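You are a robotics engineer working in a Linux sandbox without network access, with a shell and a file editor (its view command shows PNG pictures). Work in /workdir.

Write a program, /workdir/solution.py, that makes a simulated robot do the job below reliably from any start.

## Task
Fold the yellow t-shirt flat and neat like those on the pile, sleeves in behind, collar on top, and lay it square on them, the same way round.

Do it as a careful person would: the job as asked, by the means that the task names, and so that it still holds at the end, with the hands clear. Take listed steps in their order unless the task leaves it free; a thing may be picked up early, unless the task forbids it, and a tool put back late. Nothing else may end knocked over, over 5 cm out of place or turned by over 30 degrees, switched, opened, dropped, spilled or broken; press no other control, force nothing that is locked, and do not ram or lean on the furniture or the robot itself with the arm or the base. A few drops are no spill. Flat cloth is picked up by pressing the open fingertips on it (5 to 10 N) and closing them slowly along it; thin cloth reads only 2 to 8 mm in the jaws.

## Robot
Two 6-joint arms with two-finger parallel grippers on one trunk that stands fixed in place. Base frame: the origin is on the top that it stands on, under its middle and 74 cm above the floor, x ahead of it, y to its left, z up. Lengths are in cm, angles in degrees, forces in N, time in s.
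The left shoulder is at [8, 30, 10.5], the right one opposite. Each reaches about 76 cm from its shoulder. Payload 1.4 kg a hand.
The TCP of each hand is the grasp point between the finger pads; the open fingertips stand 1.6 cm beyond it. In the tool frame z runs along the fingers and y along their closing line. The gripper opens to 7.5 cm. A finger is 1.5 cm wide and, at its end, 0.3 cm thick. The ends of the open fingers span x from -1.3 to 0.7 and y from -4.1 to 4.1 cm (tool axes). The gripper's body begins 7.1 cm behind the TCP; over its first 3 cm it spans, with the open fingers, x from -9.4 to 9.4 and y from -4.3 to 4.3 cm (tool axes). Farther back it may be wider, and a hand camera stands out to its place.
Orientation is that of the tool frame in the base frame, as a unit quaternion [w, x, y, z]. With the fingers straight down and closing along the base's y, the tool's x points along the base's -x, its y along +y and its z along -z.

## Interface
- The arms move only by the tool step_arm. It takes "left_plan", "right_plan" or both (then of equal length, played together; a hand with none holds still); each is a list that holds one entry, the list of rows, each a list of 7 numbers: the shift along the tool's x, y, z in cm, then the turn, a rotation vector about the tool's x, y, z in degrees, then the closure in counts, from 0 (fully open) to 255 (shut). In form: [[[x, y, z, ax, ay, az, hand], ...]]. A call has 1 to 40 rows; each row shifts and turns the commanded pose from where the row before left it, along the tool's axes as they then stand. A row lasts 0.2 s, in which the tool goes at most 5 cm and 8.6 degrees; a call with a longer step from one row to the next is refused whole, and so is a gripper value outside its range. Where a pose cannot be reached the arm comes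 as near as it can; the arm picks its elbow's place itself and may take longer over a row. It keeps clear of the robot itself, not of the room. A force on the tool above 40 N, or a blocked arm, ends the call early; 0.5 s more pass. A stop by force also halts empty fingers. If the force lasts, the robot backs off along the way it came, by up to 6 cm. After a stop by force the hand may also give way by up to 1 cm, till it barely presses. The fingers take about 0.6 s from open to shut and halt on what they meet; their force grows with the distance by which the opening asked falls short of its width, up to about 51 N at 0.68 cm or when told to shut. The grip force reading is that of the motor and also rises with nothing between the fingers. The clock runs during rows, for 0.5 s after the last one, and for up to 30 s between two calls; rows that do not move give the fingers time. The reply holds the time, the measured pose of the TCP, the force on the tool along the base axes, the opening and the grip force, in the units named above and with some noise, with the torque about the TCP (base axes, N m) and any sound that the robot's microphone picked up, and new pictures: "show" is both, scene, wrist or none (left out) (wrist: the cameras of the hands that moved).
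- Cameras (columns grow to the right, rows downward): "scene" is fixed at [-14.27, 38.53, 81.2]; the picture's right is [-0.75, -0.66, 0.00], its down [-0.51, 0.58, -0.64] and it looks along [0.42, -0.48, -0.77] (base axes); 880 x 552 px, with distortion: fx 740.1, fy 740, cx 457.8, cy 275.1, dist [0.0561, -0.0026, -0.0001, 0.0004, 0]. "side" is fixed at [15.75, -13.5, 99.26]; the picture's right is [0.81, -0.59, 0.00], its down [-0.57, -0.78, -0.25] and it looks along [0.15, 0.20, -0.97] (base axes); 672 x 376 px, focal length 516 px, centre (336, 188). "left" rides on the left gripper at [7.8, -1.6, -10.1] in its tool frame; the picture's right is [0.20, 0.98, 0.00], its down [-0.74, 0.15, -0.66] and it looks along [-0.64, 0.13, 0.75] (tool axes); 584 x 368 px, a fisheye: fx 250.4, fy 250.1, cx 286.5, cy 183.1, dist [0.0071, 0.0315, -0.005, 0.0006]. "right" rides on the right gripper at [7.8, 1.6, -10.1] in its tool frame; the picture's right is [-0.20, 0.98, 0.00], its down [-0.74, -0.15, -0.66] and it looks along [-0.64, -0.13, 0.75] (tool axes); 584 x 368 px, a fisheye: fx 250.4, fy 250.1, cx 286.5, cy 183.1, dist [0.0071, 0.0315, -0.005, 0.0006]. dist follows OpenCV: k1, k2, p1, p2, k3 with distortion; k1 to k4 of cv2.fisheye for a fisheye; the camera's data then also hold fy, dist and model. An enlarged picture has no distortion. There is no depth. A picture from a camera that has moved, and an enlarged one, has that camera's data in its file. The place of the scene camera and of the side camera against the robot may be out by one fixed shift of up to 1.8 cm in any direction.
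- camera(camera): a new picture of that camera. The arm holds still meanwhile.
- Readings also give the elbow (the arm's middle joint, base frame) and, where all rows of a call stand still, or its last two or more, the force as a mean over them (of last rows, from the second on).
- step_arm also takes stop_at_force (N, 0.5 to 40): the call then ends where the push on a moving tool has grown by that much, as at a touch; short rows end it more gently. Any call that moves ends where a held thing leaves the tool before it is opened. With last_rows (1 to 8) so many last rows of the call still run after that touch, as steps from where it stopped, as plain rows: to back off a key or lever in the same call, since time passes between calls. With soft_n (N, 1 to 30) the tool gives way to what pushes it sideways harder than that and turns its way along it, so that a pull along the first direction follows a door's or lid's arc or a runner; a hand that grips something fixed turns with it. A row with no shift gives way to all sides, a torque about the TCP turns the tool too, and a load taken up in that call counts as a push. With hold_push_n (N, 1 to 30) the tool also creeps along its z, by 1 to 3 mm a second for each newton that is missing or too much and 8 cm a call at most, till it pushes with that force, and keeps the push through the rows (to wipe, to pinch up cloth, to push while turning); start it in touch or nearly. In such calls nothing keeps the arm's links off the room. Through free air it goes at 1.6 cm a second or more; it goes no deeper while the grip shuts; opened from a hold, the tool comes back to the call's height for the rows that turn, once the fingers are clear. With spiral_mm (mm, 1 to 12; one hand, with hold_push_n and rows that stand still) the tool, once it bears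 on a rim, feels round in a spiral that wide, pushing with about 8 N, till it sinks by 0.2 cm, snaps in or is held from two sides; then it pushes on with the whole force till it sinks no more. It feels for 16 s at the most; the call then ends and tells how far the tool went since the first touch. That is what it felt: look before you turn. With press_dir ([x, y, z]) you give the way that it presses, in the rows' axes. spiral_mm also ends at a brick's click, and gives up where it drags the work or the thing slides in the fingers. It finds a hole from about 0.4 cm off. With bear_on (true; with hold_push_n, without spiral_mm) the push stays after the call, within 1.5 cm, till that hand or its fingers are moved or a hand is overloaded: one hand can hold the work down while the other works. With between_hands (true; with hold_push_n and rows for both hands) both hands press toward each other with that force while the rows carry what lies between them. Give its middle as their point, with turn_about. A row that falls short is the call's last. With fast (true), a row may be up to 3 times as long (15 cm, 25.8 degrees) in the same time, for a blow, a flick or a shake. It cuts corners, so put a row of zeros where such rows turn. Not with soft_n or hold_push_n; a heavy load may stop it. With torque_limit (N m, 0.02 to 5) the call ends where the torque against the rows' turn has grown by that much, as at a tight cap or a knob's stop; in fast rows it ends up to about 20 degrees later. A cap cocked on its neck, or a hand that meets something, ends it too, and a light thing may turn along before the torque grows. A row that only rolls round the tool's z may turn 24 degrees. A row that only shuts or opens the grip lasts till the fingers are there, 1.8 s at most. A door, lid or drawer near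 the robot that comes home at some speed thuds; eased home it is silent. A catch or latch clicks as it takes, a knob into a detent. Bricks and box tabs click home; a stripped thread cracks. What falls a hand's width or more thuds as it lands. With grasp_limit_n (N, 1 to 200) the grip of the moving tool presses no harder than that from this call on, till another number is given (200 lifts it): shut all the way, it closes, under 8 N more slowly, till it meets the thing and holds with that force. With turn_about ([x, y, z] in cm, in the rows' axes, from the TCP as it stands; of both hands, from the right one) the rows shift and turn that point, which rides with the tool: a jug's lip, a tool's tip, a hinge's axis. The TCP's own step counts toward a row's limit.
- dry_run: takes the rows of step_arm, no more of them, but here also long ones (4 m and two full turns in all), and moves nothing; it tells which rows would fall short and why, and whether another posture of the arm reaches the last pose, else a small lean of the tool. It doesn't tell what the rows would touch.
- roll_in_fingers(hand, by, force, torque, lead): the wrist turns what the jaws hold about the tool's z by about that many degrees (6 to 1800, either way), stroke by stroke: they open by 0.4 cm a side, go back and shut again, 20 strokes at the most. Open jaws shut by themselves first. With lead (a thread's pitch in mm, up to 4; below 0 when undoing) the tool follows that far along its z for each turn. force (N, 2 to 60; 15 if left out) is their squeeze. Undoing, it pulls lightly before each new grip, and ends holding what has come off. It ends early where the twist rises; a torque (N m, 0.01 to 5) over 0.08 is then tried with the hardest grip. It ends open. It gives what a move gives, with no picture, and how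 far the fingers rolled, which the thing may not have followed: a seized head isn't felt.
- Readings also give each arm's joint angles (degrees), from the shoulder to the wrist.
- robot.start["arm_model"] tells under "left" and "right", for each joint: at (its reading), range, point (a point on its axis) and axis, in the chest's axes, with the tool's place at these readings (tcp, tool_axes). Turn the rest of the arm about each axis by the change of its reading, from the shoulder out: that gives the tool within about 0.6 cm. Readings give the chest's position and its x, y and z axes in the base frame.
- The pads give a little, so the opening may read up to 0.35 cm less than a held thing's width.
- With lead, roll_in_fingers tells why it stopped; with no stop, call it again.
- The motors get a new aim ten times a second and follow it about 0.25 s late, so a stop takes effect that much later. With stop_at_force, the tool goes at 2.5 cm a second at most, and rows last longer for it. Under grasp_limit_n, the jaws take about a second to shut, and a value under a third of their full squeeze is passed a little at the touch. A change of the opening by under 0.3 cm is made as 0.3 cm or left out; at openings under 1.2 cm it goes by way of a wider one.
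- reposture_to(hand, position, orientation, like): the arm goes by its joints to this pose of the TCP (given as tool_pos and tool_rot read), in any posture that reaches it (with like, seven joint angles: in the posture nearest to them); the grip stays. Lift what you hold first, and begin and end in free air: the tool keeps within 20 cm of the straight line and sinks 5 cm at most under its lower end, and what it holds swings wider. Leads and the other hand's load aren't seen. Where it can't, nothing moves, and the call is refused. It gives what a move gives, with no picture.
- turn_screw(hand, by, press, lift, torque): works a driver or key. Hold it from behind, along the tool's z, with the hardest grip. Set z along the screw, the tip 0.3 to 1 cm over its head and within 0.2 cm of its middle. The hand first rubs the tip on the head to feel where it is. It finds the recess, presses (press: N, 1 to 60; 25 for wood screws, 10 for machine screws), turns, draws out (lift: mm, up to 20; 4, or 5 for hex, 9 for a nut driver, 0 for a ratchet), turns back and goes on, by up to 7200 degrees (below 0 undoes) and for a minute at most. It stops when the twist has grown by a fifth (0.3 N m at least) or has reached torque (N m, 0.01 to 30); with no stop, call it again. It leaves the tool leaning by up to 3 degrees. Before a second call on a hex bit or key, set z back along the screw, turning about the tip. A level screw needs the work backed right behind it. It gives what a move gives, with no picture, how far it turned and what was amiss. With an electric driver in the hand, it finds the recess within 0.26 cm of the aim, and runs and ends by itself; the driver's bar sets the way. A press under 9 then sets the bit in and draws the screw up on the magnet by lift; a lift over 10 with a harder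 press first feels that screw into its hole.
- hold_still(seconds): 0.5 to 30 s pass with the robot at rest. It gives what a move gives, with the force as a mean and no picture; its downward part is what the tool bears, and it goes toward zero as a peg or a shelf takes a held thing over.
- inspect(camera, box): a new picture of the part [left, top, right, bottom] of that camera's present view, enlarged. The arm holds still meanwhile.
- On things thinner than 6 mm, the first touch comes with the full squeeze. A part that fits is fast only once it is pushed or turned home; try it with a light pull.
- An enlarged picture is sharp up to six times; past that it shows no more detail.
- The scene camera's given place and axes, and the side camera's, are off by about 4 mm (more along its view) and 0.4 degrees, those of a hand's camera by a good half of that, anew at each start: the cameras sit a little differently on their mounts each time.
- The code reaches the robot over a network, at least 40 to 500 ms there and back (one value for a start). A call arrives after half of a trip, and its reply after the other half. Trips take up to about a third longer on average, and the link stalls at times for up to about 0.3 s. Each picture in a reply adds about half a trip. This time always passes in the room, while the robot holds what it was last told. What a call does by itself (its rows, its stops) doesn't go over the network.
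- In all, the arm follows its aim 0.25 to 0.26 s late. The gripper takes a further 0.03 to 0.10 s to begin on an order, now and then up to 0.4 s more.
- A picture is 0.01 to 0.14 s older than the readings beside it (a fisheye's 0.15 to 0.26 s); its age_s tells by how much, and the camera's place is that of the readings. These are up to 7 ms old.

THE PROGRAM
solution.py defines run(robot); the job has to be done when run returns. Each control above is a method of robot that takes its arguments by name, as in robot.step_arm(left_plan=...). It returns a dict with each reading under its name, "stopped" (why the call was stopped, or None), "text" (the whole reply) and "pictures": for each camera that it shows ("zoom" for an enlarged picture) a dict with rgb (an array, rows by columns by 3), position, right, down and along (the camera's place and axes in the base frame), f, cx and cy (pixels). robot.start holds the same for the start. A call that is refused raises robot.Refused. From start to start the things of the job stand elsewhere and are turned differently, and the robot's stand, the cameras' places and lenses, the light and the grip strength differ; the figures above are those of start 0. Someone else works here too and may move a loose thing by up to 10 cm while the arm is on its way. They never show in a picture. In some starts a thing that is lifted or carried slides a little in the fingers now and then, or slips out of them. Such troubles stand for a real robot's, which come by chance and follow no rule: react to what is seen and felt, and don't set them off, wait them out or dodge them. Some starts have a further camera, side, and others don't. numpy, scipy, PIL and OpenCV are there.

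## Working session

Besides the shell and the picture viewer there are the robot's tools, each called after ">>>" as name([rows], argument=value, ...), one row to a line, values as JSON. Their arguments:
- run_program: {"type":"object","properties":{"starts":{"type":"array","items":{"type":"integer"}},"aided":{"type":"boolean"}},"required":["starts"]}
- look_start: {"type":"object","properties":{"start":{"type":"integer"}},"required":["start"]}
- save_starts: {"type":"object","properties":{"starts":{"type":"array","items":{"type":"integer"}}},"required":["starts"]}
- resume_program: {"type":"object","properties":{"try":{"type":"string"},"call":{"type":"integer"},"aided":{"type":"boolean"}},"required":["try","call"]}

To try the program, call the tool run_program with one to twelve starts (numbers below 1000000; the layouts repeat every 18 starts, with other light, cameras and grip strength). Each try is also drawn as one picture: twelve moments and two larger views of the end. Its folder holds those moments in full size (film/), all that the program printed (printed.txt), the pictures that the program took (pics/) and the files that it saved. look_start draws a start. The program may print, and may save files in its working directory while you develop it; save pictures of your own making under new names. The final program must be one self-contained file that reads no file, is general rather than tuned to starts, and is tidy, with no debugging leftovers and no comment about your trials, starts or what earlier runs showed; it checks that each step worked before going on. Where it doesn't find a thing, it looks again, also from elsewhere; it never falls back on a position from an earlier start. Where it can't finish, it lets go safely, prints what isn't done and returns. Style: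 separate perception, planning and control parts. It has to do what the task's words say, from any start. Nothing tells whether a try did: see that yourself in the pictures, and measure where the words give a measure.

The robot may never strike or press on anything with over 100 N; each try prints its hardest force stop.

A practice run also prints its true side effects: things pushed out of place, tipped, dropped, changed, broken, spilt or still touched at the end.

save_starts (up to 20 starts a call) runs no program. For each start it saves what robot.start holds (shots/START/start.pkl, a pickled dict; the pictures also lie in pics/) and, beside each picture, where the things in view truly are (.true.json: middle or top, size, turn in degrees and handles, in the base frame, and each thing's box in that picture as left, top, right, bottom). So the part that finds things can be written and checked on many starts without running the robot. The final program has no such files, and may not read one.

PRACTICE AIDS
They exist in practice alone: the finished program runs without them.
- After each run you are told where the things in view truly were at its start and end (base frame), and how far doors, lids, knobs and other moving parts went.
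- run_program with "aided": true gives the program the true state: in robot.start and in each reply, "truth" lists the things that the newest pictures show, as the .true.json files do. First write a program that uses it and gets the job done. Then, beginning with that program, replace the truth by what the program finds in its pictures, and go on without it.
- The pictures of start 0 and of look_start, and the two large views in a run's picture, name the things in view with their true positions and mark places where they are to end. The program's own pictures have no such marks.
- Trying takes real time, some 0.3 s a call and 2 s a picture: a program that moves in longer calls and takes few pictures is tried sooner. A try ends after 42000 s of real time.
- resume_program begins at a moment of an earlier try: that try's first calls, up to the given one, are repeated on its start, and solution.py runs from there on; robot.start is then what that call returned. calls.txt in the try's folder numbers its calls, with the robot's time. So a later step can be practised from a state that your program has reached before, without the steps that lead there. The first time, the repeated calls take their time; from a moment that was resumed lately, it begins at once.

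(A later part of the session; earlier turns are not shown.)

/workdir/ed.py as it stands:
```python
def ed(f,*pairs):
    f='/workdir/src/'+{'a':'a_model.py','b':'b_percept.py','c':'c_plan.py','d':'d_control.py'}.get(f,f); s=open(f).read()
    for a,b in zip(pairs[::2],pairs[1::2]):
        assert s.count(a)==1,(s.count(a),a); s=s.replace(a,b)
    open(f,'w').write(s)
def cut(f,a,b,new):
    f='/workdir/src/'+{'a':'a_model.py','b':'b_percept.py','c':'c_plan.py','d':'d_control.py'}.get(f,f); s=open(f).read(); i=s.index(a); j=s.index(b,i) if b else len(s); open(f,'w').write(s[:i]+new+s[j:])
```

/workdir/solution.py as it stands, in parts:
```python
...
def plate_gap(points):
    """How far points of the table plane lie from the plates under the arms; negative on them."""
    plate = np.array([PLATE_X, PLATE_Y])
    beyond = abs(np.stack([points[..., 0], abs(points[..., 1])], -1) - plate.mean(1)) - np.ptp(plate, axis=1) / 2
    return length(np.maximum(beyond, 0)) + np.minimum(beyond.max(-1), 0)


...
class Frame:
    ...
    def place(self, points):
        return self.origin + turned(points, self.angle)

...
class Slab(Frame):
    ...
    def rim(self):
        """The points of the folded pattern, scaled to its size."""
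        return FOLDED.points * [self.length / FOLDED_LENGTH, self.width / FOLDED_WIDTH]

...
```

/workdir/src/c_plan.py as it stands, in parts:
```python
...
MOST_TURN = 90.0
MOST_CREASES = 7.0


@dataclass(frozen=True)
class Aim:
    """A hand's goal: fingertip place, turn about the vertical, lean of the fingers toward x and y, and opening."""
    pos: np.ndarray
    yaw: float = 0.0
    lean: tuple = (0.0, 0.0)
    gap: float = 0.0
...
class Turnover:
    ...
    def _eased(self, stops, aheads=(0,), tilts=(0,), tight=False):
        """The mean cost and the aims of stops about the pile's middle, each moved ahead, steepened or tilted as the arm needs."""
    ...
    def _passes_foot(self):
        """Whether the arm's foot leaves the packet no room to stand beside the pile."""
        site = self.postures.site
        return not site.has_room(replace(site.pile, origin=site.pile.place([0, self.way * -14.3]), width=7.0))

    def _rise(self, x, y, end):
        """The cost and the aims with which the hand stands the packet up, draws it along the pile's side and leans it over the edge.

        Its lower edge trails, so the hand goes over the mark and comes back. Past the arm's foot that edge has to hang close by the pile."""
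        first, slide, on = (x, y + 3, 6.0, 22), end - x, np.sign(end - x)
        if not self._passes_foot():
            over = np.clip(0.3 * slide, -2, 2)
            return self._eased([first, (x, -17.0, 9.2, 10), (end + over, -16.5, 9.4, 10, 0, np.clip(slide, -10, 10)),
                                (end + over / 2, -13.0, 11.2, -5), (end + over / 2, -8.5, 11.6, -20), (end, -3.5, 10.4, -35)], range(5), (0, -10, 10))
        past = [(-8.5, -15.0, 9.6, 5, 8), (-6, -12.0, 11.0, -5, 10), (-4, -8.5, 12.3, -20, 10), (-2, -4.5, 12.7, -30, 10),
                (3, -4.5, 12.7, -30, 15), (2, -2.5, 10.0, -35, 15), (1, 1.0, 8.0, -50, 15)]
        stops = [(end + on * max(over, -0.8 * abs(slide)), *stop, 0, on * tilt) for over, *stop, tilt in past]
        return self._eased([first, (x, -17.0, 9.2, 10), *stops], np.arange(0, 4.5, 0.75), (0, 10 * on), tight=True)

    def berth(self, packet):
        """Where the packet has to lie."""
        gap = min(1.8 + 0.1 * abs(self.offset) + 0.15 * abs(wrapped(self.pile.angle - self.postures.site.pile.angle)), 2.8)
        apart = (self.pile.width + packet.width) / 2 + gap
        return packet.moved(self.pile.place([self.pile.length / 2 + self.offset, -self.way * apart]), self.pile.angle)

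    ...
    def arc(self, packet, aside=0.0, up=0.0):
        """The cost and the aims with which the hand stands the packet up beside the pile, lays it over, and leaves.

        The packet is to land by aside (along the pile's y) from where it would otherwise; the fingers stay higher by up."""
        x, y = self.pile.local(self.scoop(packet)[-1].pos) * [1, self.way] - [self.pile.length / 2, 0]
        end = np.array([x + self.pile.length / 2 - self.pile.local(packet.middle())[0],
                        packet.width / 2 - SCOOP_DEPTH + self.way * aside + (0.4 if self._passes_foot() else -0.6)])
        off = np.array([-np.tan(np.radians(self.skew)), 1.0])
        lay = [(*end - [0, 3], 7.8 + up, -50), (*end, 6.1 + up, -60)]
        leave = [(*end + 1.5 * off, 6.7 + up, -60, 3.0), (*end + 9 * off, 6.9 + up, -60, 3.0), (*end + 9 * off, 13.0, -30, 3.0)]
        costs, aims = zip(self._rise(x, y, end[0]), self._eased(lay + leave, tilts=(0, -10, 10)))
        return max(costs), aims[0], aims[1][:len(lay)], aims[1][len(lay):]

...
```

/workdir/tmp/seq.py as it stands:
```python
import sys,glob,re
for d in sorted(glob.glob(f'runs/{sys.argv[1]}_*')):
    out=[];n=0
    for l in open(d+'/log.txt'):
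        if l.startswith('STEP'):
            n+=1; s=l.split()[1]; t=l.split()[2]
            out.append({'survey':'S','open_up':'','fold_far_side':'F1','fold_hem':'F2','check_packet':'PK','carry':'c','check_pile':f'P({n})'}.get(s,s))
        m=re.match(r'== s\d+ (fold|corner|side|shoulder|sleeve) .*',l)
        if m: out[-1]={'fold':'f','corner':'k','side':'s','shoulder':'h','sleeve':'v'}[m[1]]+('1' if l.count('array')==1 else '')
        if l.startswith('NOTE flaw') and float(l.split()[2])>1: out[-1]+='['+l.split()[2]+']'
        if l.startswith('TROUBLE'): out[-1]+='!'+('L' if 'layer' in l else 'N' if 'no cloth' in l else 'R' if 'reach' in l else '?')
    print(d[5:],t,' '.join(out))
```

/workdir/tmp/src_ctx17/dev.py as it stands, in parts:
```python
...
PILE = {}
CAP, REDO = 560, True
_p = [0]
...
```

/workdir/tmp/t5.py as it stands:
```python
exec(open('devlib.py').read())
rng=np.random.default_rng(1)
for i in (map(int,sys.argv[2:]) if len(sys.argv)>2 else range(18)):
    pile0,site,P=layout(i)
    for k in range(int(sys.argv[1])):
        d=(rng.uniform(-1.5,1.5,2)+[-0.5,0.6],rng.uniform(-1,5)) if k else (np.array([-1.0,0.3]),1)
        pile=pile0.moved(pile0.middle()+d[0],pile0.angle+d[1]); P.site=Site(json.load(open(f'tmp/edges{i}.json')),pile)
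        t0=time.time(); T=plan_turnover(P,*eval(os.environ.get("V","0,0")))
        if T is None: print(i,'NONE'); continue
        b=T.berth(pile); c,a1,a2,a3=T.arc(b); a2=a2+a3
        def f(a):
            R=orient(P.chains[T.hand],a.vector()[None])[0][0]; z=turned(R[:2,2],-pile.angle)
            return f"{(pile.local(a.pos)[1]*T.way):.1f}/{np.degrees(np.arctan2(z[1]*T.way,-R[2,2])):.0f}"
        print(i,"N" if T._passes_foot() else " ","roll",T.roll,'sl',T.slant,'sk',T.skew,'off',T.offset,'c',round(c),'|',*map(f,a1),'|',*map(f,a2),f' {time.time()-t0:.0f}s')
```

View /workdir/tmp/a.jpg

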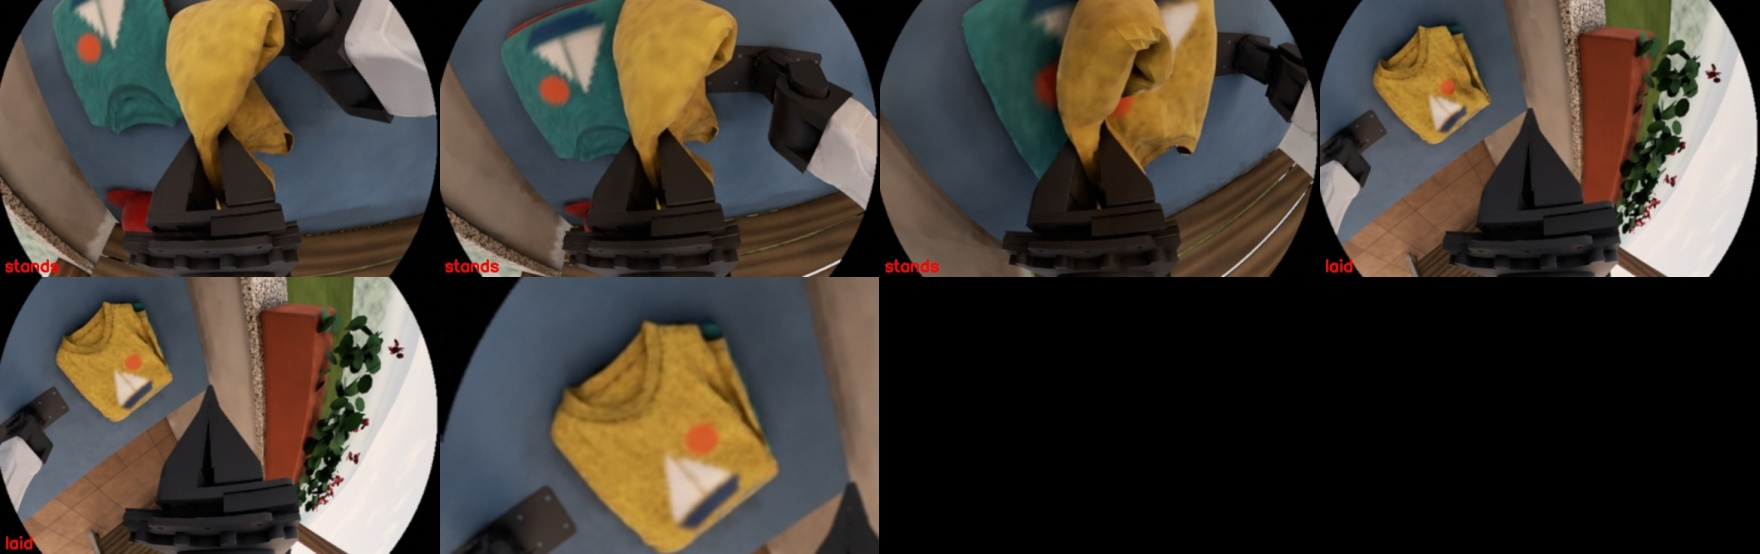

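```bash
cd /workdir && cat > tmp/e1.py <<'E'
from ed import *
cut('c', '    def _rise(self', '    def berth(self', '''    def _rise(self, x, y, end):
        """The cost and the aims with which the hand stands the packet up, draws it along the pile's side and leans it over the edge.

        Its lower edge trails, so the hand goes over the mark and comes back."""
        pile, first, slide, on = self.postures.site.pile, (x, y + 3, 6.0, 22), end - x, np.sign(end - x)
        if not self._passes_foot():
            over = np.clip(0.3 * slide, -2, 2)
            return self._eased([first, (x, -17.0, 9.2, 10), (end + over, -16.5, 9.4, 10, 0, np.clip(slide, -10, 10)),
                                (end + over / 2, -13.0, 11.2, -5), (end + over / 2, -8.5, 11.6, -20), (end, -3.5, 10.4, -35)], range(5), (0, -10, 10))
        passage = UPRIGHT_PASSAGE if plate_gap(pile.place(pile.rim())).min() > 3.7 else LEANING_PASSAGE
        stops = [(end + on * max(over, -abs(slide)), *stop, 0, on * tilt) for over, *stop, tilt in passage]
        return self._eased([first, *stops], np.arange(0, 4.5, 0.75), (0, 10 * on), tight=True)

''')
ed('c', '''MOST_CREASES = 7.0
''', '''MOST_CREASES = 7.0

# Stops of a hand that takes the packet between the pile and the arm's foot, upright or, in a tight gap, leaning on the pile:
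# how far past its last place, how far across from the pile's middle, its height, and the fingers' slant and tilt.
UPRIGHT_PASSAGE = [(-np.inf, -14.5, 10.7, 0, 0), (-15, -13.5, 11.7, 0, 10), (-6, -13.3, 11.7, 0, 10), (3, -13.3, 11.7, 0, 10),
                   (1, -12.5, 11.7, 0, 0), (1, -8.5, 11.6, -20, 0), (0, -3.5, 10.4, -35, 0)]
LEANING_PASSAGE = [(-np.inf, -17.0, 9.2, 10, 0), (-8.5, -15.0, 9.6, 5, 8), (-6, -12.0, 11.0, -5, 10), (-4, -8.5, 12.3, -20, 10),
                   (-2, -4.5, 12.7, -30, 10), (3, -4.5, 12.7, -30, 15), (2, -2.5, 10.0, -35, 15), (1, 1.0, 8.0, -50, 15)]
''', '(0.4 if self._passes_foot() else -0.6)', '(0.3 if self._passes_foot() else -0.6)')
E
PYTHONPATH=. python tmp/e1.py; sed -n '/def _rise/,/def scoop/p' src/c_plan.py | tail -12; python build.py && python tmp/t5.py 4 7 9; python build.py final && python -m pyflakes solution.py 2>/dev/null; grep -n "dev\b\|log(\|keep(\|peek(" solution.py; wc solution.py; cat fake.py | head -60
```

```text
                                (end + over / 2, -13.0, 11.2, -5), (end + over / 2, -8.5, 11.6, -20), (end, -3.5, 10.4, -35)], range(5), (0, -10, 10))
        passage = UPRIGHT_PASSAGE if plate_gap(pile.place(pile.rim())).min() > 3.7 else LEANING_PASSAGE
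        stops = [(end + on * max(over, -abs(slide)), *stop, 0, on * tilt) for over, *stop, tilt in passage]
        return self._eased([first, *stops], np.arange(0, 4.5, 0.75), (0, 10 * on), tight=True)

    def berth(self, packet):
        """Where the packet has to lie."""
        gap = min(1.8 + 0.1 * abs(self.offset) + 0.15 * abs(wrapped(self.pile.angle - self.postures.site.pile.angle)), 2.8)
        apart = (self.pile.width + packet.width) / 2 + gap
        return packet.moved(self.pile.place([self.pile.length / 2 + self.offset, -self.way * apart]), self.pile.angle)

    def scoop(self, packet):
7 N roll 1 sl 45 sk 0 off 19.5 c 8 | -22.5/27 -17.0/-10 -15.0/0 -12.0/9 -8.5/10 -4.5/0 -4.5/0 -2.5/-10 1.0/-15 | 1.2/-17 4.2/-20 5.7/-17 13.2/-10 13.2/0  11s
7 N roll 1 sl 45 sk 0 off 19.5 c 6 | -22.6/47 -17.0/-5 -15.0/-0 -12.0/5 -8.5/5 -4.5/0 -4.5/-5 -2.5/-10 1.0/-15 | 1.1/-17 4.1/-19 5.6/-15 13.1/-9 13.1/5  11s
7 N roll 1 sl 45 sk 0 off 18.0 c 6 | -22.5/27 -17.0/-5 -15.0/-9 -12.0/4 -8.5/5 -4.5/0 -4.5/0 -2.5/-10 1.0/-15 | 1.2/-17 4.2/-19 5.7/-17 13.2/-10 13.2/0  11s
7 N roll 1 sl 45 sk 0 off 18.0 c 6 | -22.6/32 -17.0/-5 -15.0/-9 -12.0/5 -8.5/5 -4.5/0 -4.5/0 -2.5/-10 1.0/-15 | 1.2/-17 4.1/-19 5.6/-17 13.1/-10 13.1/0  11s
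9 N roll -1 sl 45 sk 0 off -18.0 c 6 | -22.6/62 -14.5/0 -13.5/0 -13.3/10 -13.3/14 -12.5/8 -8.5/0 -3.5/-10 | 1.1/-15 4.1/-17 5.6/-15 13.1/-9 13.1/5  10s
9 N roll -1 sl 45 sk 0 off -19.5 c 6 | -22.5/47 -17.0/-5 -15.0/5 -12.0/5 -8.5/5 -4.5/-0 -4.5/-5 -2.5/-10 1.0/-15 | 1.1/-17 4.1/-19 5.6/-15 13.1/-9 13.1/5  11s
9 N roll -1 sl 45 sk 0 off -18.0 c 8 | -22.5/47 -14.5/0 -13.5/5 -13.3/12 -13.3/15 -12.5/15 -8.5/0 -3.5/-10 | 1.1/-17 4.2/-19 5.7/-15 13.1/-9 13.1/5  10s
9 N roll -1 sl 45 sk 10 off -18.0 c 6 | -22.6/47 -14.5/0 -13.5/9 -13.3/12 -13.3/11 -12.5/5 -8.5/-5 -3.5/-10 | 1.2/-15 4.2/-17 5.7/-15 13.1/-5 13.1/5  9s
624:        total, weight = (cv2.GaussianBlur(np.float32(layer), (0, 0), reach / CELL) for layer in (plain * np.log(colours.value), plain))
  1983  12782 104746 solution.py
"""Kinematic stand-in: fake.py START scenario,scenario,...  (one scenario per release)"""
import pickle,sys,os,numpy as np, importlib.util, cv2
from scipy.spatial.transform import Rotation as Rot
import glob,json
def truth(i):
    T=[json.load(open(f)) for f in glob.glob(f'/workdir/shots/{i}/pics/*.true.json')]
    return [t for j in T for t in (j if isinstance(j,list) else j.get('things',j))]
class Done(BaseException): pass
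class Fake:
    class Refused(Exception): pass
    def __init__(s,i,m,scen):
        s.start=pickle.load(open(f'/workdir/shots/{i}/start.pkl','rb')); s.s=dict(s.start); s.start['truth']=truth(i); s.m=m; s.scen=scen; s.k=0; s.shut=False; s.i=i
        s.ch={h:m.Chain(h,s.start['arm_model'][h],np.array(s.start['chest position'])) for h in m.HANDS}
    def low(s,h,P,rows):
        s.held=getattr(s,'held',{})
        for p,r in zip(P,rows):
            if r[6]==255 and p[2]<4: s.held[h]=True
            elif r[6]<200 and s.held.get(h): s.held[h]=False; s.rel=True
        if P[:,2].max()<1 and all(r[6]==0 for r in rows) and len(rows)>2:
            turn=-sum(r[5] for r in rows); print('shove',h,s.p0.round(),P[-1].round(),round(turn))
            if hasattr(s,'pose') and (h=='left' or not s.both): c,a=s.pose; s.pose=P[-1,:2]+s.m.turned(c-s.p0[:2],turn/1.08),a+turn/1.08
        return bool(s.held.get(h))
    def step_arm(s,**k):
        m=s.m; B={}; s.both='left_plan' in k and 'right_plan' in k
        n=max(len(k[h+'_plan'][0]) for h in m.HANDS if h+'_plan' in k)
        for h in m.HANDS:
            rows=k[h+'_plan'][0] if h+'_plan' in k else [[0]*7]*n; assert len(rows)==n<=40
            q=s.s[h+'_tool_rot'];R=Rot.from_quat(list(q[1:])+[q[0]]);p=np.array(s.s[h+'_tool_pos']); P=[];Rs=[]
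            f=3 if k.get('fast') else 1; s.p0=p+R.apply(m.TIP_IN_TOOL)
            for r in rows:
                assert np.linalg.norm(r[:3])<=5*f and np.linalg.norm(r[3:6])<=8.6*f,r
                p=p+R.apply(r[:3]);R=R*Rot.from_rotvec(r[3:6],degrees=True); P.append(p+R.apply(m.TIP_IN_TOOL)); Rs.append(R.as_matrix())
            P,Rs=np.array(P),np.array(Rs); c=s.ch[h]; B[h]=c.balls(P,Rs); sl=c.slack(P,Rs); cl=c.clearance(B[h])
            if sl.min()<0: print('t',s.s['time'],h,'REACH',P[sl.argmin()].round(),sl.min().round())
            if np.nanmin(cl)<1: print('t',s.s['time'],h,'STAND',P[np.nanargmin(cl)].round(),np.nanmin(cl).round(1))
            if np.nanmax(B[h][...,0]+c.radii)>56: print('t',s.s['time'],h,'WALL',np.nanmax(B[h][...,0]+c.radii).round(1))
            if h+'_plan' in k:
                q=R.as_quat(); s.s[h+'_tool_rot']=[q[3],*q[:3]]; s.s[h+'_tool_pos']=list(p); s.s[h+'_width']=max(.4*s.low(h,P,rows),7.5*(1-r[6]/255))
        d=(np.linalg.norm(B['left'][:,:,None]-B['right'][:,None],axis=-1)-c.radii-c.radii[:,None]).min((1,2))
        if np.nanmin(d)<1: print('t',s.s['time'],'ARMS row',np.nanargmin(d),np.nanmin(d).round(1))
        if getattr(s,'rel',0): s.k+=1; s.rel=False
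        s.s['time']=round(s.s['time']+.2*n+.6,1)
        return dict(s.s)
    def hold_still(s,seconds): return dict(s.s)
    def camera(s,camera):
        m=s.m
        if s.k>=len(s.scen): raise Done
        sc=s.scen[s.k]; pic=dict(s.s['pictures'][camera])
        if camera in m.HANDS:
            g=m.SIDE[camera]; R=m.matrix_of(s.s[camera+'_tool_rot']); A=np.array([[.2*g,.98,0],[-.74,.15*g,-.66],[-.64,.13*g,.75]])@R.T
            pic.update(position=s.s[camera+'_tool_pos']+R@[7.8,-1.6*g,-10.1],right=A[0],down=A[1],along=A[2]); v=m.View(pic)
            px=np.moveaxis(np.indices(pic['rgb'].shape[:2])[::-1],0,-1).astype(float)
            side=s.camera('side')['pictures']['side']; im=m.sampled(side['rgb'],m.View(side).project(m.at_height(v.on_plane(px,0),0))); im[im.max(-1)==0]=(80,120,170)
            t=[t for t in s.start['truth'] if 'teal' in t['name']][0]; a=t['yaw']-90; pile=m.Slab(np.array(t['centre'][:2])-11.45*m.heading(a),a)
            P=pile.local(v.on_plane(px,2.5)); o=m.FOLDED.outside(P); im[o<6]=(80,120,170); im[o<0]=(40,130,125); im[m.length(P-m.PRINT)<3.5]=(220,220,220)
            if sc=='pack':
                c,a=s.pose; Q=m.turned(v.on_plane(px,1.6)-c,-a)+m.OPEN.middle; y=m.Colours(im).warm; im[y]=(80,120,170); im[(m.FOLDED.outside(Q)<0)&(Q[...,0]<22.3)]=(210,170,40)
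            if sc=='piled': P=pile.local(v.on_plane(px,5.5)); im[m.FOLDED.outside(P)<0]=(210,170,40); im[m.length(P-m.PRINT)<3.5]=(220,220,220)
            pic['rgb']=im
        elif sc!='heap':
```

```bash
cd /workdir && cat > tmp/e1.py <<'E'
from ed import *
ed('c', 'passage = UPRIGHT_PASSAGE if plate_gap(pile.place(pile.rim())).min() > 3.7 else LEANING_PASSAGE',
 'passage = LEANING_PASSAGE if on < 0 and plate_gap(pile.place(pile.rim())).min() < 5 else UPRIGHT_PASSAGE',
 '''# Stops of a hand that takes the packet between the pile and the arm's foot, upright or, in a tight gap, leaning on the pile:
# how far past its last place, how far across from the pile's middle, its height, and the fingers' slant and tilt.
''', '''# Stops of a hand that takes the packet between the pile and the arm's foot: how far past its last place, how far across from the
# pile's middle, its height, and the fingers' slant and tilt. Collar first into a tight gap, the packet has to lean on the pile.
''')
E
PYTHONPATH=. python tmp/e1.py; sed -i 's/^CAP, REDO = 560, True/CAP, REDO = 900, True/' src/dev.py; python build.py && python tmp/t5.py 2 7 9 && (timeout 500 python fake.py 9 heap,up,first,strip,pack,piled 2>&1 | tail -8)
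```

```text
7 N roll 1 sl 45 sk 0 off 19.5 c 8 | -22.5/27 -17.0/-10 -15.0/0 -12.0/9 -8.5/10 -4.5/0 -4.5/0 -2.5/-10 1.0/-15 | 1.2/-17 4.2/-20 5.7/-17 13.2/-10 13.2/0  10s
7 N roll 1 sl 45 sk 0 off 19.5 c 6 | -22.6/47 -17.0/-5 -15.0/-0 -12.0/5 -8.5/5 -4.5/0 -4.5/-5 -2.5/-10 1.0/-15 | 1.1/-17 4.1/-19 5.6/-15 13.1/-9 13.1/5  10s
9 N roll -1 sl 45 sk 0 off -18.0 c 6 | -22.6/62 -14.5/0 -13.5/0 -13.3/10 -13.3/14 -12.5/8 -8.5/0 -3.5/-10 | 1.1/-15 4.1/-17 5.6/-15 13.1/-9 13.1/5  9s
9 N roll -1 sl 45 sk 10 off -16.5 c 6 | -22.5/47 -14.5/0 -13.5/9 -13.3/10 -13.3/10 -12.5/10 -8.5/0 -3.5/-10 | 1.2/-15 4.2/-17 5.7/-15 13.2/-5 13.2/5  9s
shove left [17. 12. -0.] [15. 16.  0.] -6
shove right [ 18. -15.  -0.] [ 13. -11.  -0.] -6
shove left [25. 16. -0.] [28. 10. -0.] 26
shove right [ 23. -11.  -0.] [ 38. -15.  -1.] 26
shove right [ 31. -13.  -0.] [ 27. -34.  -0.] 80
shove right [ 29. -32.  -0.] [ 22. -32.   0.] -1
```

>>> run_program(starts=[400,401,402,403,404,405,406,407,408,409,410,411], aided=true)

```text
start 400: the program ran to its end; ended at 209 s after 116 calls; force stops 0; side effects: none; picture: runs/057_start400/film.png
truly, at the start (base frame, cm): yellow t-shirt middle [22.9, 13.6, 3.6], its own corners (two of the hem, then the upper outer ends) [[23.3, 14.5, 2.4], [22.6, 15.0, 0.1], [22.1, 8.8, 0.1], [18.4, 22.8, 0.1]], the middle of its top edge [15.8, 13.2, 0.5], 18% lying open; folded teal t-shirt middle [29.6, 41.6, 3.1], turned 61.0 degrees; folded red t-shirt middle [30.3, 41.8, 1.0], turned 59.0 degrees
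truly, at the end (base frame, cm): yellow t-shirt middle [31.1, 41.6, 5.4], its own corners (two of the hem, then the upper outer ends) [[20.0, 41.9, 5.2], [23.4, 49.3, 4.4], [25.7, 38.1, 5.9], [31.2, 45.1, 4.6]], the middle of its top edge [21.0, 45.9, 4.5], 28% lying open; folded teal t-shirt middle [29.6, 41.6, 3.1], turned 61.0 degrees; folded red t-shirt middle [30.3, 41.8, 1.0], turned 59.0 degrees

start 401: the program ran to its end; ended at 454 s after 237 calls; force stops 0; side effects: none; picture: runs/057_start401/film.png
truly, at the start (base frame, cm): yellow t-shirt middle [18.6, 6.3, 3.6], its own corners (two of the hem, then the upper outer ends) [[19.3, 7.0, 2.4], [18.8, 7.7, 0.1], [16.2, 2.1, 0.1], [17.6, 16.4, 0.1]], the middle of its top edge [11.9, 8.4, 0.5], 18% lying open; folded teal t-shirt middle [18.0, 56.5, 3.1], turned 82.0 degrees; folded red t-shirt middle [18.3, 57.9, 1.0], turned 79.0 degrees
truly, at the end (base frame, cm): yellow t-shirt middle [19.6, 56.7, 5.4], its own corners (two of the hem, then the upper outer ends) [[10.0, 53.0, 4.9], [9.8, 62.4, 4.3], [16.5, 50.9, 5.9], [16.8, 61.6, 5.1]], the middle of its top edge [8.2, 57.0, 4.4], 26% lying open; folded teal t-shirt middle [18.0, 56.5, 3.1], turned 82.0 degrees; folded red t-shirt middle [18.3, 57.9, 1.0], turned 79.0 degrees

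start 402: the program ran to its end; ended at 646 s after 301 calls; force stops 0; side effects: none; picture: runs/057_start402/film.png
truly, at the start (base frame, cm): yellow t-shirt middle [27.6, 12.0, 3.6], its own corners (two of the hem, then the upper outer ends) [[28.2, 12.8, 2.4], [27.6, 13.4, 0.1], [25.6, 7.6, 0.1], [25.6, 22.0, 0.1]], the middle of its top edge [20.6, 13.4, 0.5], 18% lying open; folded teal t-shirt middle [22.9, 51.5, 3.1], turned 111.0 degrees; folded red t-shirt middle [22.7, 52.2, 1.0], turned 109.0 degrees
truly, at the end (base frame, cm): yellow t-shirt middle [24.5, 52.4, 5.4], its own corners (two of the hem, then the upper outer ends) [[18.8, 43.6, 5.1], [15.3, 55.4, 4.7], [23.5, 45.7, 5.8], [20.7, 55.0, 4.7]], the middle of its top edge [13.1, 47.0, 4.3], 30% lying open; folded teal t-shirt middle [22.2, 52.7, 3.1], turned 112.0 degrees; folded red t-shirt middle [22.7, 52.2, 1.0], turned 109.0 degrees; sun cap middle [-8.0, 69.0, 4.7], turned 160.0 degrees

start 403: the program ran to its end; ended at 276 s after 140 calls; force stops 0; side effects: none; picture: runs/057_start403/film.png
truly, at the start (base frame, cm): yellow t-shirt middle [19.2, 14.5, 3.6], its own corners (two of the hem, then the upper outer ends) [[19.7, 15.4, 2.4], [19.1, 16.0, 0.1], [17.9, 9.9, 0.1], [15.8, 24.2, 0.1]], the middle of its top edge [12.2, 15.0, 0.5], 18% lying open; folded teal t-shirt middle [14.0, 50.5, 3.1], turned 65.0 degrees; folded red t-shirt middle [14.6, 50.7, 1.0], turned 63.0 degrees
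truly, at the end (base frame, cm): yellow t-shirt middle [14.8, 50.6, 5.5], its own corners (two of the hem, then the upper outer ends) [[2.4, 48.7, 5.1], [6.9, 57.3, 4.6], [9.7, 47.1, 5.3], [13.4, 55.2, 6.1]], the middle of its top edge [4.6, 53.5, 4.6], 28% lying open; folded teal t-shirt middle [13.2, 51.7, 3.1], turned 56.0 degrees; folded red t-shirt middle [14.6, 50.8, 1.0], turned 62.0 degrees; sun cap middle [-13.0, 64.0, 4.7], turned 160.0 degrees

start 404: the program ran to its end; ended at 909 s after 367 calls; force stops 0; side effects: none; picture: runs/057_start404/film.png
truly, at the start (base frame, cm): yellow t-shirt middle [21.7, 1.7, 3.6], its own corners (two of the hem, then the upper outer ends) [[22.6, 2.3, 2.4], [22.3, 3.1, 0.1], [18.5, -1.9, 0.1], [22.9, 11.9, 0.1]], the middle of its top edge [15.6, 5.2, 0.5], 18% lying open; folded teal t-shirt middle [29.6, 50.5, 3.1], turned 111.0 degrees; folded red t-shirt middle [29.4, 51.2, 1.0], turned 108.0 degrees
truly, at the end (base frame, cm): yellow t-shirt middle [32.3, 3.3, 1.4], its own corners (two of the hem, then the upper outer ends) [[28.3, 22.2, 3.0], [34.6, 0.2, 4.6], [35.6, -16.8, 0.3], [28.3, -4.3, 1.1]], the middle of its top edge [26.0, -9.8, 1.8], 32% lying open; folded teal t-shirt middle [29.6, 50.5, 3.1], turned 111.0 degrees; folded red t-shirt middle [29.4, 51.2, 1.0], turned 108.0 degrees; sun cap middle [-8.0, 59.0, 4.7], turned 160.0 degrees
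Not done: cap.

start 405: the program ran to its end; ended at 911 s after 362 calls; force stops 0; side effects: none; picture: runs/057_start405/film.png
truly, at the start (base frame, cm): yellow t-shirt middle [20.6, -13.6, 3.6], its own corners (two of the hem, then the upper outer ends) [[19.7, -14.2, 2.4], [20.0, -15.0, 0.1], [23.8, -10.1, 0.1], [19.3, -23.8, 0.1]], the middle of its top edge [26.7, -17.2, 0.5], 18% lying open; sun cap middle [43.0, -64.0, 4.7], turned -20.0 degrees; folded teal t-shirt middle [7.5, -55.1, 3.1], turned -85.0 degrees; folded red t-shirt middle [7.7, -55.7, 1.0], turned -88.0 degrees
truly, at the end (base frame, cm): yellow t-shirt middle [24.4, 0.8, 0.8], its own corners (two of the hem, then the upper outer ends) [[36.9, -14.3, 0.2], [18.4, -24.6, 0.2], [35.1, 1.6, 0.1], [31.3, 19.2, 0.8]], the middle of its top edge [21.2, 18.7, 3.6], 52% lying open; sun cap middle [43.0, -64.0, 4.7], turned -20.0 degrees; folded teal t-shirt middle [7.5, -55.1, 3.1], turned -85.0 degrees; folded red t-shirt middle [7.7, -55.7, 1.0], turned -88.0 degrees
Not done: cap.

start 406: the program ran to its end; ended at 915 s after 393 calls; force stops 0; side effects: none; picture: runs/057_start406/film.png
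truly, at the start (base frame, cm): yellow t-shirt middle [18.2, 6.5, 3.6], its own corners (two of the hem, then the upper outer ends) [[18.9, 7.2, 2.4], [18.4, 7.9, 0.1], [15.9, 2.2, 0.1], [17.1, 16.6, 0.1]], the middle of its top edge [11.4, 8.5, 0.5], 18% lying open; folded teal t-shirt middle [24.9, 44.8, 3.1], turned 93.0 degrees; folded red t-shirt middle [24.8, 45.5, 1.0], turned 90.0 degrees
truly, at the end (base frame, cm): yellow t-shirt middle [20.2, 19.0, 2.7], its own corners (two of the hem, then the upper outer ends) [[23.5, 5.8, 0.3], [21.1, 16.5, 1.4], [18.2, 23.1, 0.9], [18.7, 11.1, 0.1]], the middle of its top edge [21.4, 20.0, 0.5], 20% lying open; folded teal t-shirt middle [24.9, 44.9, 3.1], turned 94.0 degrees; folded red t-shirt middle [24.8, 45.5, 1.0], turned 90.0 degrees
Not done: cap.

start 407: the program ran to its end; ended at 757 s after 328 calls; force stops 0; side effects: none; picture: runs/057_start407/film.png
truly, at the start (base frame, cm): yellow t-shirt middle [20.9, -3.6, 3.6], its own corners (two of the hem, then the upper outer ends) [[21.6, -2.9, 2.4], [21.2, -2.2, 0.1], [18.2, -7.7, 0.1], [20.4, 6.6, 0.1]], the middle of its top edge [14.2, -1.1, 0.5], 18% lying open; folded teal t-shirt middle [26.5, 34.2, 3.1], turned 91.0 degrees; folded red t-shirt middle [26.5, 35.1, 1.0], turned 88.0 degrees
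truly, at the end (base frame, cm): yellow t-shirt middle [27.8, 35.4, 5.4], its own corners (two of the hem, then the upper outer ends) [[17.5, 32.5, 4.9], [18.2, 36.8, 4.8], [25.2, 30.6, 5.1], [23.8, 39.0, 5.7]], the middle of its top edge [16.8, 33.5, 5.0], 28% lying open; folded teal t-shirt middle [26.5, 34.2, 3.1], turned 91.0 degrees; folded red t-shirt middle [26.5, 35.1, 1.0], turned 88.0 degrees

start 408: the program ran to its end; ended at 908 s after 347 calls; force stops 0; side effects: none; picture: runs/057_start408/film.png
truly, at the start (base frame, cm): yellow t-shirt middle [22.8, 16.3, 3.6], its own corners (two of the hem, then the upper outer ends) [[23.2, 17.3, 2.4], [22.5, 17.8, 0.1], [21.8, 11.6, 0.1], [18.5, 25.6, 0.1]], the middle of its top edge [15.7, 16.2, 0.5], 18% lying open; folded teal t-shirt middle [17.7, 57.3, 3.1], turned 99.0 degrees; folded red t-shirt middle [17.4, 57.5, 1.0], turned 96.0 degrees
truly, at the end (base frame, cm): yellow t-shirt middle [26.0, 3.7, 1.8], its own corners (two of the hem, then the upper outer ends) [[19.7, -11.2, 0.5], [29.5, -3.3, 3.2], [25.4, 24.7, 3.4], [31.4, -13.7, 0.4]], the middle of its top edge [26.5, 8.2, 0.2], 31% lying open; folded teal t-shirt middle [17.7, 57.3, 3.1], turned 99.0 degrees; folded red t-shirt middle [17.4, 57.5, 1.0], turned 96.0 degrees
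Not done: cap.

start 409: the program ran to its end; ended at 918 s after 385 calls; force stops 0; side effects: none; picture: runs/057_start409/film.png
truly, at the start (base frame, cm): yellow t-shirt middle [25.9, 9.7, 3.6], its own corners (two of the hem, then the upper outer ends) [[26.0, 10.7, 2.4], [25.2, 11.0, 0.1], [26.3, 4.9, 0.1], [19.2, 17.5, 0.1]], the middle of its top edge [19.1, 7.6, 0.5], 18% lying open; folded teal t-shirt middle [30.0, 35.5, 3.1], turned 110.0 degrees; folded red t-shirt middle [29.7, 36.1, 1.0], turned 107.0 degrees
truly, at the end (base frame, cm): yellow t-shirt middle [25.0, -3.2, 0.7], its own corners (two of the hem, then the upper outer ends) [[32.3, 19.1, 0.2], [14.3, 17.1, 0.9], [27.0, -14.0, 1.1], [44.4, -8.3, 0.1]], the middle of its top edge [23.2, -22.3, 0.2], 70% lying open; folded teal t-shirt middle [30.0, 35.5, 3.1], turned 110.0 degrees; folded red t-shirt middle [29.7, 36.1, 1.0], turned 107.0 degrees; sun cap middle [-8.0, 59.0, 4.7], turned 160.0 degrees
Not done: cap.

start 410: the program ran to its end; ended at 276 s after 144 calls; force stops 0; side effects: none; picture: runs/057_start410/film.png
truly, at the start (base frame, cm): yellow t-shirt middle [27.5, 13.2, 3.6], its own corners (two of the hem, then the upper outer ends) [[28.0, 14.1, 2.4], [27.3, 14.7, 0.1], [26.5, 8.5, 0.1], [23.6, 22.6, 0.1]], the middle of its top edge [20.5, 13.3, 0.5], 18% lying open; folded teal t-shirt middle [21.2, 49.9, 3.1], turned 103.0 degrees; folded red t-shirt middle [21.0, 50.1, 1.0], turned 101.0 degrees
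truly, at the end (base frame, cm): yellow t-shirt middle [22.9, 50.2, 5.3], its own corners (two of the hem, then the upper outer ends) [[13.5, 43.2, 4.7], [13.3, 49.1, 4.9], [20.9, 43.6, 5.4], [19.7, 54.2, 5.6]], the middle of its top edge [11.9, 46.7, 4.3], 27% lying open; folded teal t-shirt middle [20.4, 51.4, 3.1], turned 103.0 degrees; folded red t-shirt middle [20.9, 50.3, 1.0], turned 100.0 degrees

start 411: the program ran to its end; ended at 309 s after 147 calls; force stops 0; side effects: none; picture: runs/057_start411/film.png
truly, at the start (base frame, cm): yellow t-shirt middle [19.7, 7.1, 3.6], its own corners (two of the hem, then the upper outer ends) [[20.3, 8.0, 2.4], [19.6, 8.6, 0.1], [18.2, 2.5, 0.1], [16.6, 16.8, 0.1]], the middle of its top edge [12.7, 7.8, 0.5], 18% lying open; folded teal t-shirt middle [24.2, 48.2, 3.1], turned 99.0 degrees; folded red t-shirt middle [24.0, 48.4, 1.0], turned 97.0 degrees
truly, at the end (base frame, cm): yellow t-shirt middle [25.9, 48.5, 5.4], its own corners (two of the hem, then the upper outer ends) [[15.6, 45.1, 4.5], [17.7, 50.6, 5.5], [23.4, 42.8, 5.1], [24.3, 51.8, 5.5]], the middle of its top edge [15.0, 47.8, 4.3], 28% lying open; folded teal t-shirt middle [24.2, 48.2, 3.1], turned 99.0 degrees; folded red t-shirt middle [24.0, 48.4, 1.0], turned 97.0 degrees
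```

```bash
cd /workdir && python tmp/res.py 057 | grep -vE "^   (shut|stands|down)|NOTE turnover" | cut -c1-170; python tmp/seq.py 057 | cut -c1-400
```

```text
## runs/057_start400 
   slab [35.1 22. ] -107.9 packet 21.2x19.6 tp1.0 sk1.1 ov0.4 f0.95 c-0.4
   NOTE slide 0.0
   TRUE edges [ 1.8  1.6 -0.2  1.5] centre [1.3 0.7] neck [ 1.8 -0.4] hem [ 2.9 -4.4] [2.3 3.7] top 8.2
   NOTE edges [-0.  -0.1 -0.2  2.1] creases 2.4375 flaw 0.86
   TRUE edges [ 1.8  1.6 -0.2  1.5] centre [1.3 0.7] neck [ 1.8 -0.4] hem [ 2.9 -4.4] [2.3 3.7] top 8.2
   NOTE edges [ 0.2 -0.  -0.   2.2] creases 1.875 flaw 0.88
## runs/057_start401 
   slab [35.4 23.4] -102.9 packet 21.5x19.1 tp0.0 sk0.1 ov0.2 f0.95 c-0.4
   NOTE slide 0.0
   TRUE edges [ 2.   0.3 -0.2 -0.3] centre [1.5 0.3] neck [ 1.7 -1. ] hem [ 4.  -4.6] [2.5 4.7] top 8.7
   NOTE edges [ 0.2 -0.6  0.6  1.5] creases 4.75 flaw 0.68
   TRUE edges [ 2.   0.4 -0.2  0.1] centre [1.6 0.4] neck [ 1.7 -0.9] hem [ 4.  -4.6] [2.5 4.7] top 8.1
   NOTE edges [ 0.1 -0.5  0.6  1.8] creases 1.6875 flaw 0.7
## runs/057_start402 
   slab [ 35.2 -22.5] 109.0 packet 21.0x18.8 tp-0.2 sk-0.1 ov0.3 f0.96 c-1.0
   PILE [-0.   0.2] 1.0
   PILE [0.  0.3] 1.0
   NOTE slide 0.044639766275371806
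   TRUE edges [ 1.9 -0.2 -1.2  0.1] centre [ 0.9 -0.1] neck [1.9 0.3] hem [ 1.  -5.9] [2.1 2.6] top 9.1
   NOTE edges [-0.1 -0.5 -0.4  1. ] creases 21.3125 flaw 3.04
   TROUBLE a hand holds only one layer
   slab [35.5 22.4] -106.5 packet 22.7x18.9 tp1.0 sk-0.3 ov0.3 f0.96 c-1.0
   PILE [-0.2  1.4] 1.0
   NOTE slide 1.0369554596122454
   TRUE edges [ 1.9 -0.7 -0.1 -1.7] centre [ 1.9 -1.3] neck [ 0.9 -2. ] hem [ 4.9 -7.2] [6.2 5.1] top 10.2
   NOTE edges [-0.9 -1.2  0.9  0.4] creases 5.875 flaw 0.84
   TRUE edges [ 1.9 -0.6  1.  -1.3] centre [ 2.  -1.1] neck [ 0.9 -1.9] hem [ 4.9 -7.2] [6.1 5.1] top 8.1
   NOTE edges [-1.  -1.   1.6  0.6] creases 2.3125 flaw 0.65
## runs/057_start403 
   slab [ 37.  -23.6] 116.1 packet 21.6x18.4 tp-1.0 sk-1.1 ov0.5 f0.95 c0.8
   PILE [-1.2  0.7] -9.0
   NOTE slide 1.343401241087283
   TRUE edges [ 2.7 -0.8  1.5  0.9] centre [ 1.9 -0.2] neck [ 3.3 -3.3] hem [ 4.2 -8.5] [3.1 1.1] top 7.9
   NOTE edges [-1.  -2.3 -0.7  0.2] creases 2.125 flaw 0.93
   TRUE edges [ 2.7 -0.8  1.5  1.1] centre [ 1.9 -0. ] neck [ 3.3 -3.3] hem [ 4.2 -8.5] [3.1 1.1] top 7.6
   NOTE edges [-1.4 -2.4 -0.9  0.1] creases 0.5 flaw 0.97
## runs/057_start404 Not done: cap.
   slab [35.2 21.8] -112.8 packet 20.9x19.0 tp-1.8 sk0.2 ov0.4 f0.94 c-0.8
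   NOTE slide 0.009882655685385822
   TRUE edges [ 2.3 -3.1 -0.8 -1.5] centre [ 1.2 -1.9] neck [ 1.8 -2.7] hem [ 3.4 -9.9] [2.6 0.7] top 8.2
   NOTE edges [-0.3 -3.3 -0.4 -0.6] creases 6.75 flaw 1.32
   TRUE edges [ 2.3 -3.  -0.8 -1.3] centre [ 1.2 -1.9] neck [ 1.8 -2.5] hem [ 3.4 -9.9] [2.7 0.8] top 7.8
   NOTE edges [-0.1 -3.2 -0.4 -0.6] creases 0.0 flaw 1.28
## runs/057_start405 Not done: cap.
## runs/057_start406 Not done: cap.
   slab [34.7 22. ] -109.4 packet 22.0x18.4 tp-1.0 sk0.1 ov0.3 f0.96 c-0.8
   PILE [0.  0.1] 1.0
   NOTE slide 0.0
   TRUE edges [2.3 1.1 0.1 1.7] centre [1.4 1.5] neck [ 1.5 -0.6] hem [ 4.5 -4.3] [2.8 3.2] top 9.6
   NOTE edges [-0.6 -0.5  0.8  3.8] creases 11.625 flaw 1.66
   TRUE edges [2.3 0.9 0.1 2. ] centre [1.4 1.7] neck [ 1.5 -0.4] hem [ 4.5 -4.3] [2.8 3.2] top 8.7
   NOTE edges [-0.6 -0.4  0.8  3.9] creases 8.25 flaw 1.57
   TRUE edges [2.3 0.9 0.1 2. ] centre [1.4 1.7] neck [ 1.5 -0.4] hem [ 4.5 -4.3] [2.8 3.2] top 8.7
   NOTE edges [-0.6 -0.3  0.9  4.2] creases 2.625 flaw 1.68
## runs/057_start407 
   slab [36.3 19.1] -112.1 packet 22.7x19.2 tp2.1 sk-0.1 ov0.4 f0.95 c0.2
   NOTE slide 0.0
   TRUE edges [ 1.3  2.4 -0.3  1. ] centre [1.9 1.8] neck [ 1.3 -0. ] hem [ 5.2 -4.9] [5.7 7.9] top 9.5
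   NOTE edges [-0.6  1.6  0.8  2.3] creases 1.875 flaw 0.9
   TRUE edges [ 1.3  2.6 -0.2  1.3] centre [1.9 1.9] neck [ 1.2 -0. ] hem [ 5.2 -4.9] [5.7 7.9] top 8.7
   NOTE edges [-0.4  1.8  1.1  3.1] creases 1.375 flaw 1.22
   slab [ 35.  -21.7] 110.3 packet 20.4x18.5 tp-1.6 sk-1.3 ov0.8 f0.95 c0.2
   NOTE slide 0.0
   TRUE edges [ 3.6 -0.5 -0.6  1.1] centre [1.3 1.1] neck [ 1.9 -0.7] hem [ 2.5 -1.5] [3.2 2.8] top 8.7
   NOTE edges [-0.4 -0.4  0.2  1.7] creases 9.875 flaw 1.41
   TRUE edges [ 2.4 -0.5 -0.6  0.7] centre [1.3 1.2] neck [ 1.7 -0.5] hem [ 2.4 -1.5] [3.2 2.7] top 8.1
   NOTE edges [-0.5 -0.2  0.2  1.9] creases 4.875 flaw 0.76
   TRUE edges [ 2.4 -0.5 -0.6  0.7] centre [1.3 1.2] neck [ 1.7 -0.5] hem [ 2.4 -1.5] [3.2 2.7] top 8.1
   NOTE edges [-0.6 -0.2  0.2  1.9] creases 2.75 flaw 0.76
## runs/057_start408 Not done: cap.
   slab [ 35.8 -22.8] 103.7 packet 22.8x18.1 tp0.2 sk-0.0 ov0.5 f0.96 c-0.6
   NOTE slide 0.0
   TRUE edges [ 1.6 -2.6  0.2 -2.7] centre [ 1.1 -3.9] neck [ 0.2 -5.9] hem [ 5.1 -7.5] [ 3.8 -0.8] top 10.0
   NOTE edges [-2.  -4.2 -0.  -2.5] creases 25.0 flaw 3.57
   TRUE edges [ 3.3 -3.6  0.3 -2.6] centre [ 1.2 -3.8] neck [ 0.2 -5.9] hem [ 5.1 -7.5] [ 3.8 -0.7] top 7.7
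   NOTE edges [-2.  -4.4  0.2 -2.5] creases 24.8125 flaw 3.54
   TRUE edges [ 3.3 -3.6  0.3 -2.6] centre [ 1.2 -3.8] neck [ 0.2 -5.9] hem [ 5.1 -7.5] [ 3.8 -0.7] top 7.8
   NOTE edges [-2.  -4.4  0.2 -2.5] creases 23.625 flaw 3.38
   TRUE edges [ 3.3 -3.6  0.3 -2.6] centre [ 1.2 -3.8] neck [ 0.2 -5.9] hem [ 5.1 -7.5] [ 3.8 -0.7] top 7.8
   NOTE edges [-2.1 -4.4  0.2 -2.4] creases 20.625 flaw 2.95
   TRUE edges [ 3.1 -3.6  0.3 -2.6] centre [ 1.1 -3.7] neck [ 0.2 -5.7] hem [ 5.1 -7.4] [ 3.8 -0.6] top 7.1
   NOTE edges [-2.  -4.3  0.2 -2.4] creases 18.0 flaw 2.57
   TRUE edges [ 3.1 -3.8  0.4 -2.6] centre [ 1.1 -3.7] neck [ 0.2 -5.7] hem [ 5.1 -7.5] [ 3.8 -0.6] top 7.1
   NOTE edges [-2.1 -4.3  0.3 -2.4] creases 14.3125 flaw 2.04
## runs/057_start409 Not done: cap.
   slab [ 35.1 -22.4] 110.1 packet 20.8x18.7 tp-2.0 sk-0.2 ov0.4 f0.96 c2.4
   slab [ 36.6 -21.8] 113.9 packet 21.0x18.9 tp-1.3 sk-0.9 ov0.4 f0.96 c-0.2
   NOTE slide 0.0
   TRUE edges [3.4 1.7 0.  2.9] centre [1.7 2.6] neck [2.3 1.4] hem [ 2.6 -1.9] [2.8 5.8] top 7.6
   NOTE edges [0.1 1.1 0.3 3.3] creases 1.6875 flaw 1.3
   TRUE edges [3.4 1.7 0.  2.9] centre [1.7 2.6] neck [2.3 1.4] hem [ 2.6 -1.9] [2.8 5.8] top 7.6
   NOTE edges [0.2 1.  0.5 3.3] creases 1.25 flaw 1.3
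   TROUBLE a hand holds no cloth
   TROUBLE a hand holds no cloth
   TROUBLE a pose was out of reach
## runs/057_start410 
   slab [ 35.1 -22.9] 107.9 packet 21.3x17.6 tp-0.3 sk-0.0 ov0.3 f0.96 c-0.2
   PILE [-0.1  0.1] 0.0
   PILE [-0.4  1.6] 0.0
   NOTE slide 1.6905892701772003
   TRUE edges [ 3.4 -1.3  0.5 -2.2] centre [ 2.1 -2. ] neck [ 2.  -3.1] hem [ 2.8 -6.6] [ 4.  -0.7] top 10.2
   NOTE edges [ 0.4 -2.6  0.5 -1.7] creases 1.0625 flaw 1.04
   TRUE edges [ 3.5 -1.1  0.6 -2.2] centre [ 2.2 -1.7] neck [ 2.1 -2.7] hem [ 2.9 -6.4] [ 4.  -0.6] top 8.3
   NOTE edges [ 0.2 -2.4  0.9 -1.5] creases 1.625 flaw 0.95
## runs/057_start411 
   slab [ 35.5 -21.8] 108.1 packet 21.2x18.8 tp1.3 sk-0.7 ov0.3 f0.95 c-0.8
   NOTE slide 0.0
   TRUE edges [ 2.4 -0.8 -0.   0.5] centre [ 1.7 -0.2] neck [2.4 0.8] hem [ 2.5 -1.7] [5.4 3.4] top 9.4
   NOTE edges [ 0.1 -1.8  1.6  0.6] creases 8.25 flaw 1.18
   TRUE edges [ 2.5 -0.7  0.4 -0.3] centre [1.7 0. ] neck [2.3 1. ] hem [ 2.5 -1.7] [5.4 3.4] top 8.2
   NOTE edges [ 0.1 -1.8  1.6  0.6] creases 0.0625 flaw 0.7
057_start400 206.9 S k1 k1 k s f F1 F2 F2 PK c c c P(14) P(15)
057_start401 451.6 S k1 k1 k s k h k!R k!R k k k v1 k k s h f f F1 F1 F2 F2 PK c c c P(28) P(29)
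057_start402 643.3 S k1 k1 k s s f f F1 F1[1.09] f f F1 F1 F2 F2 PK c c c P(21) k1 k1 k1 k s f f!L s f f F1 F2 F2 PK c c c c P(40) P(41)
057_start403 272.1 S k1 k1 k s s f F1 F1 F2 F2 PK c c c c P(17) P(18)
057_start404 905.1 S k1 k1!N k1!N k1 k1 k1 k s s h s k k k1 k k k!N k k k k!N k!R k k!N k k1 k k k k k!N k s s f F1 F2 F2 PK c c c c P(45) P(46) k1 k1 
057_start405 907.8 S k1 k1 k!N k k1 k k k1 k s s h f F1 F1[1.46] s!N s k1 k!R s k h!R k s k s v1 k k s k k k!N k k s f f F1 F1[1.54] f v1 k!N k!N k1 k!N k k!N k!N 
057_start406 911.8 S k1 k1 k s s h f F1 F1[1.19] f f F1[1.37] f f F1[1.48] v1 k s f f F1[1.03] f!L f!L s f f F1[1.17] f!L f f F1[2.61] v1 k k s h s f!L s f!L v1 k s s f F1 F1 F2 F2 PK c c c P(55) P(56) P(57) k1 
057_start407 752.9 S k1 k1 k s s f f F1 F1 F2 F2 F2 PK c c c P(18) P(19) k1 k s s f F1[1.47] s f F1[3.12] s k1 k s f F1 F1 F2 F2 PK c c c P(42) P(43) P(44)
057_start408 904.4 S k1 k1 k k f f F1[1.4] f f F1[1.91] f f F1[2.68] f v1 k k s f F1 F1 F2 F2 PK c c c P(29) P(30) P(31) P(32) P(33) P(34) k1 k1 k k k k1 k s s f s f s f v1 
057_start409 914.4 S k1 k1 k s s f F1 F2 F2 PK[1.36] k1 k1 k1 k!N k1 k!N k k k!R s s h f f F1 F1 F2 F2 PK c c c P(34) P(35) k1!N k1 k1 k1 k1 k s!N k s s!R f k k s s f 
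057_start410 273.1 S k1 k1 k k s f F1[1.64] f f F1 F2 F2 PK c c c P(18) P(19)
057_start411 305.7 S k1 k1 k k s s f f F1 F1 F2 F2 PK c c c P(18) P(19)
```

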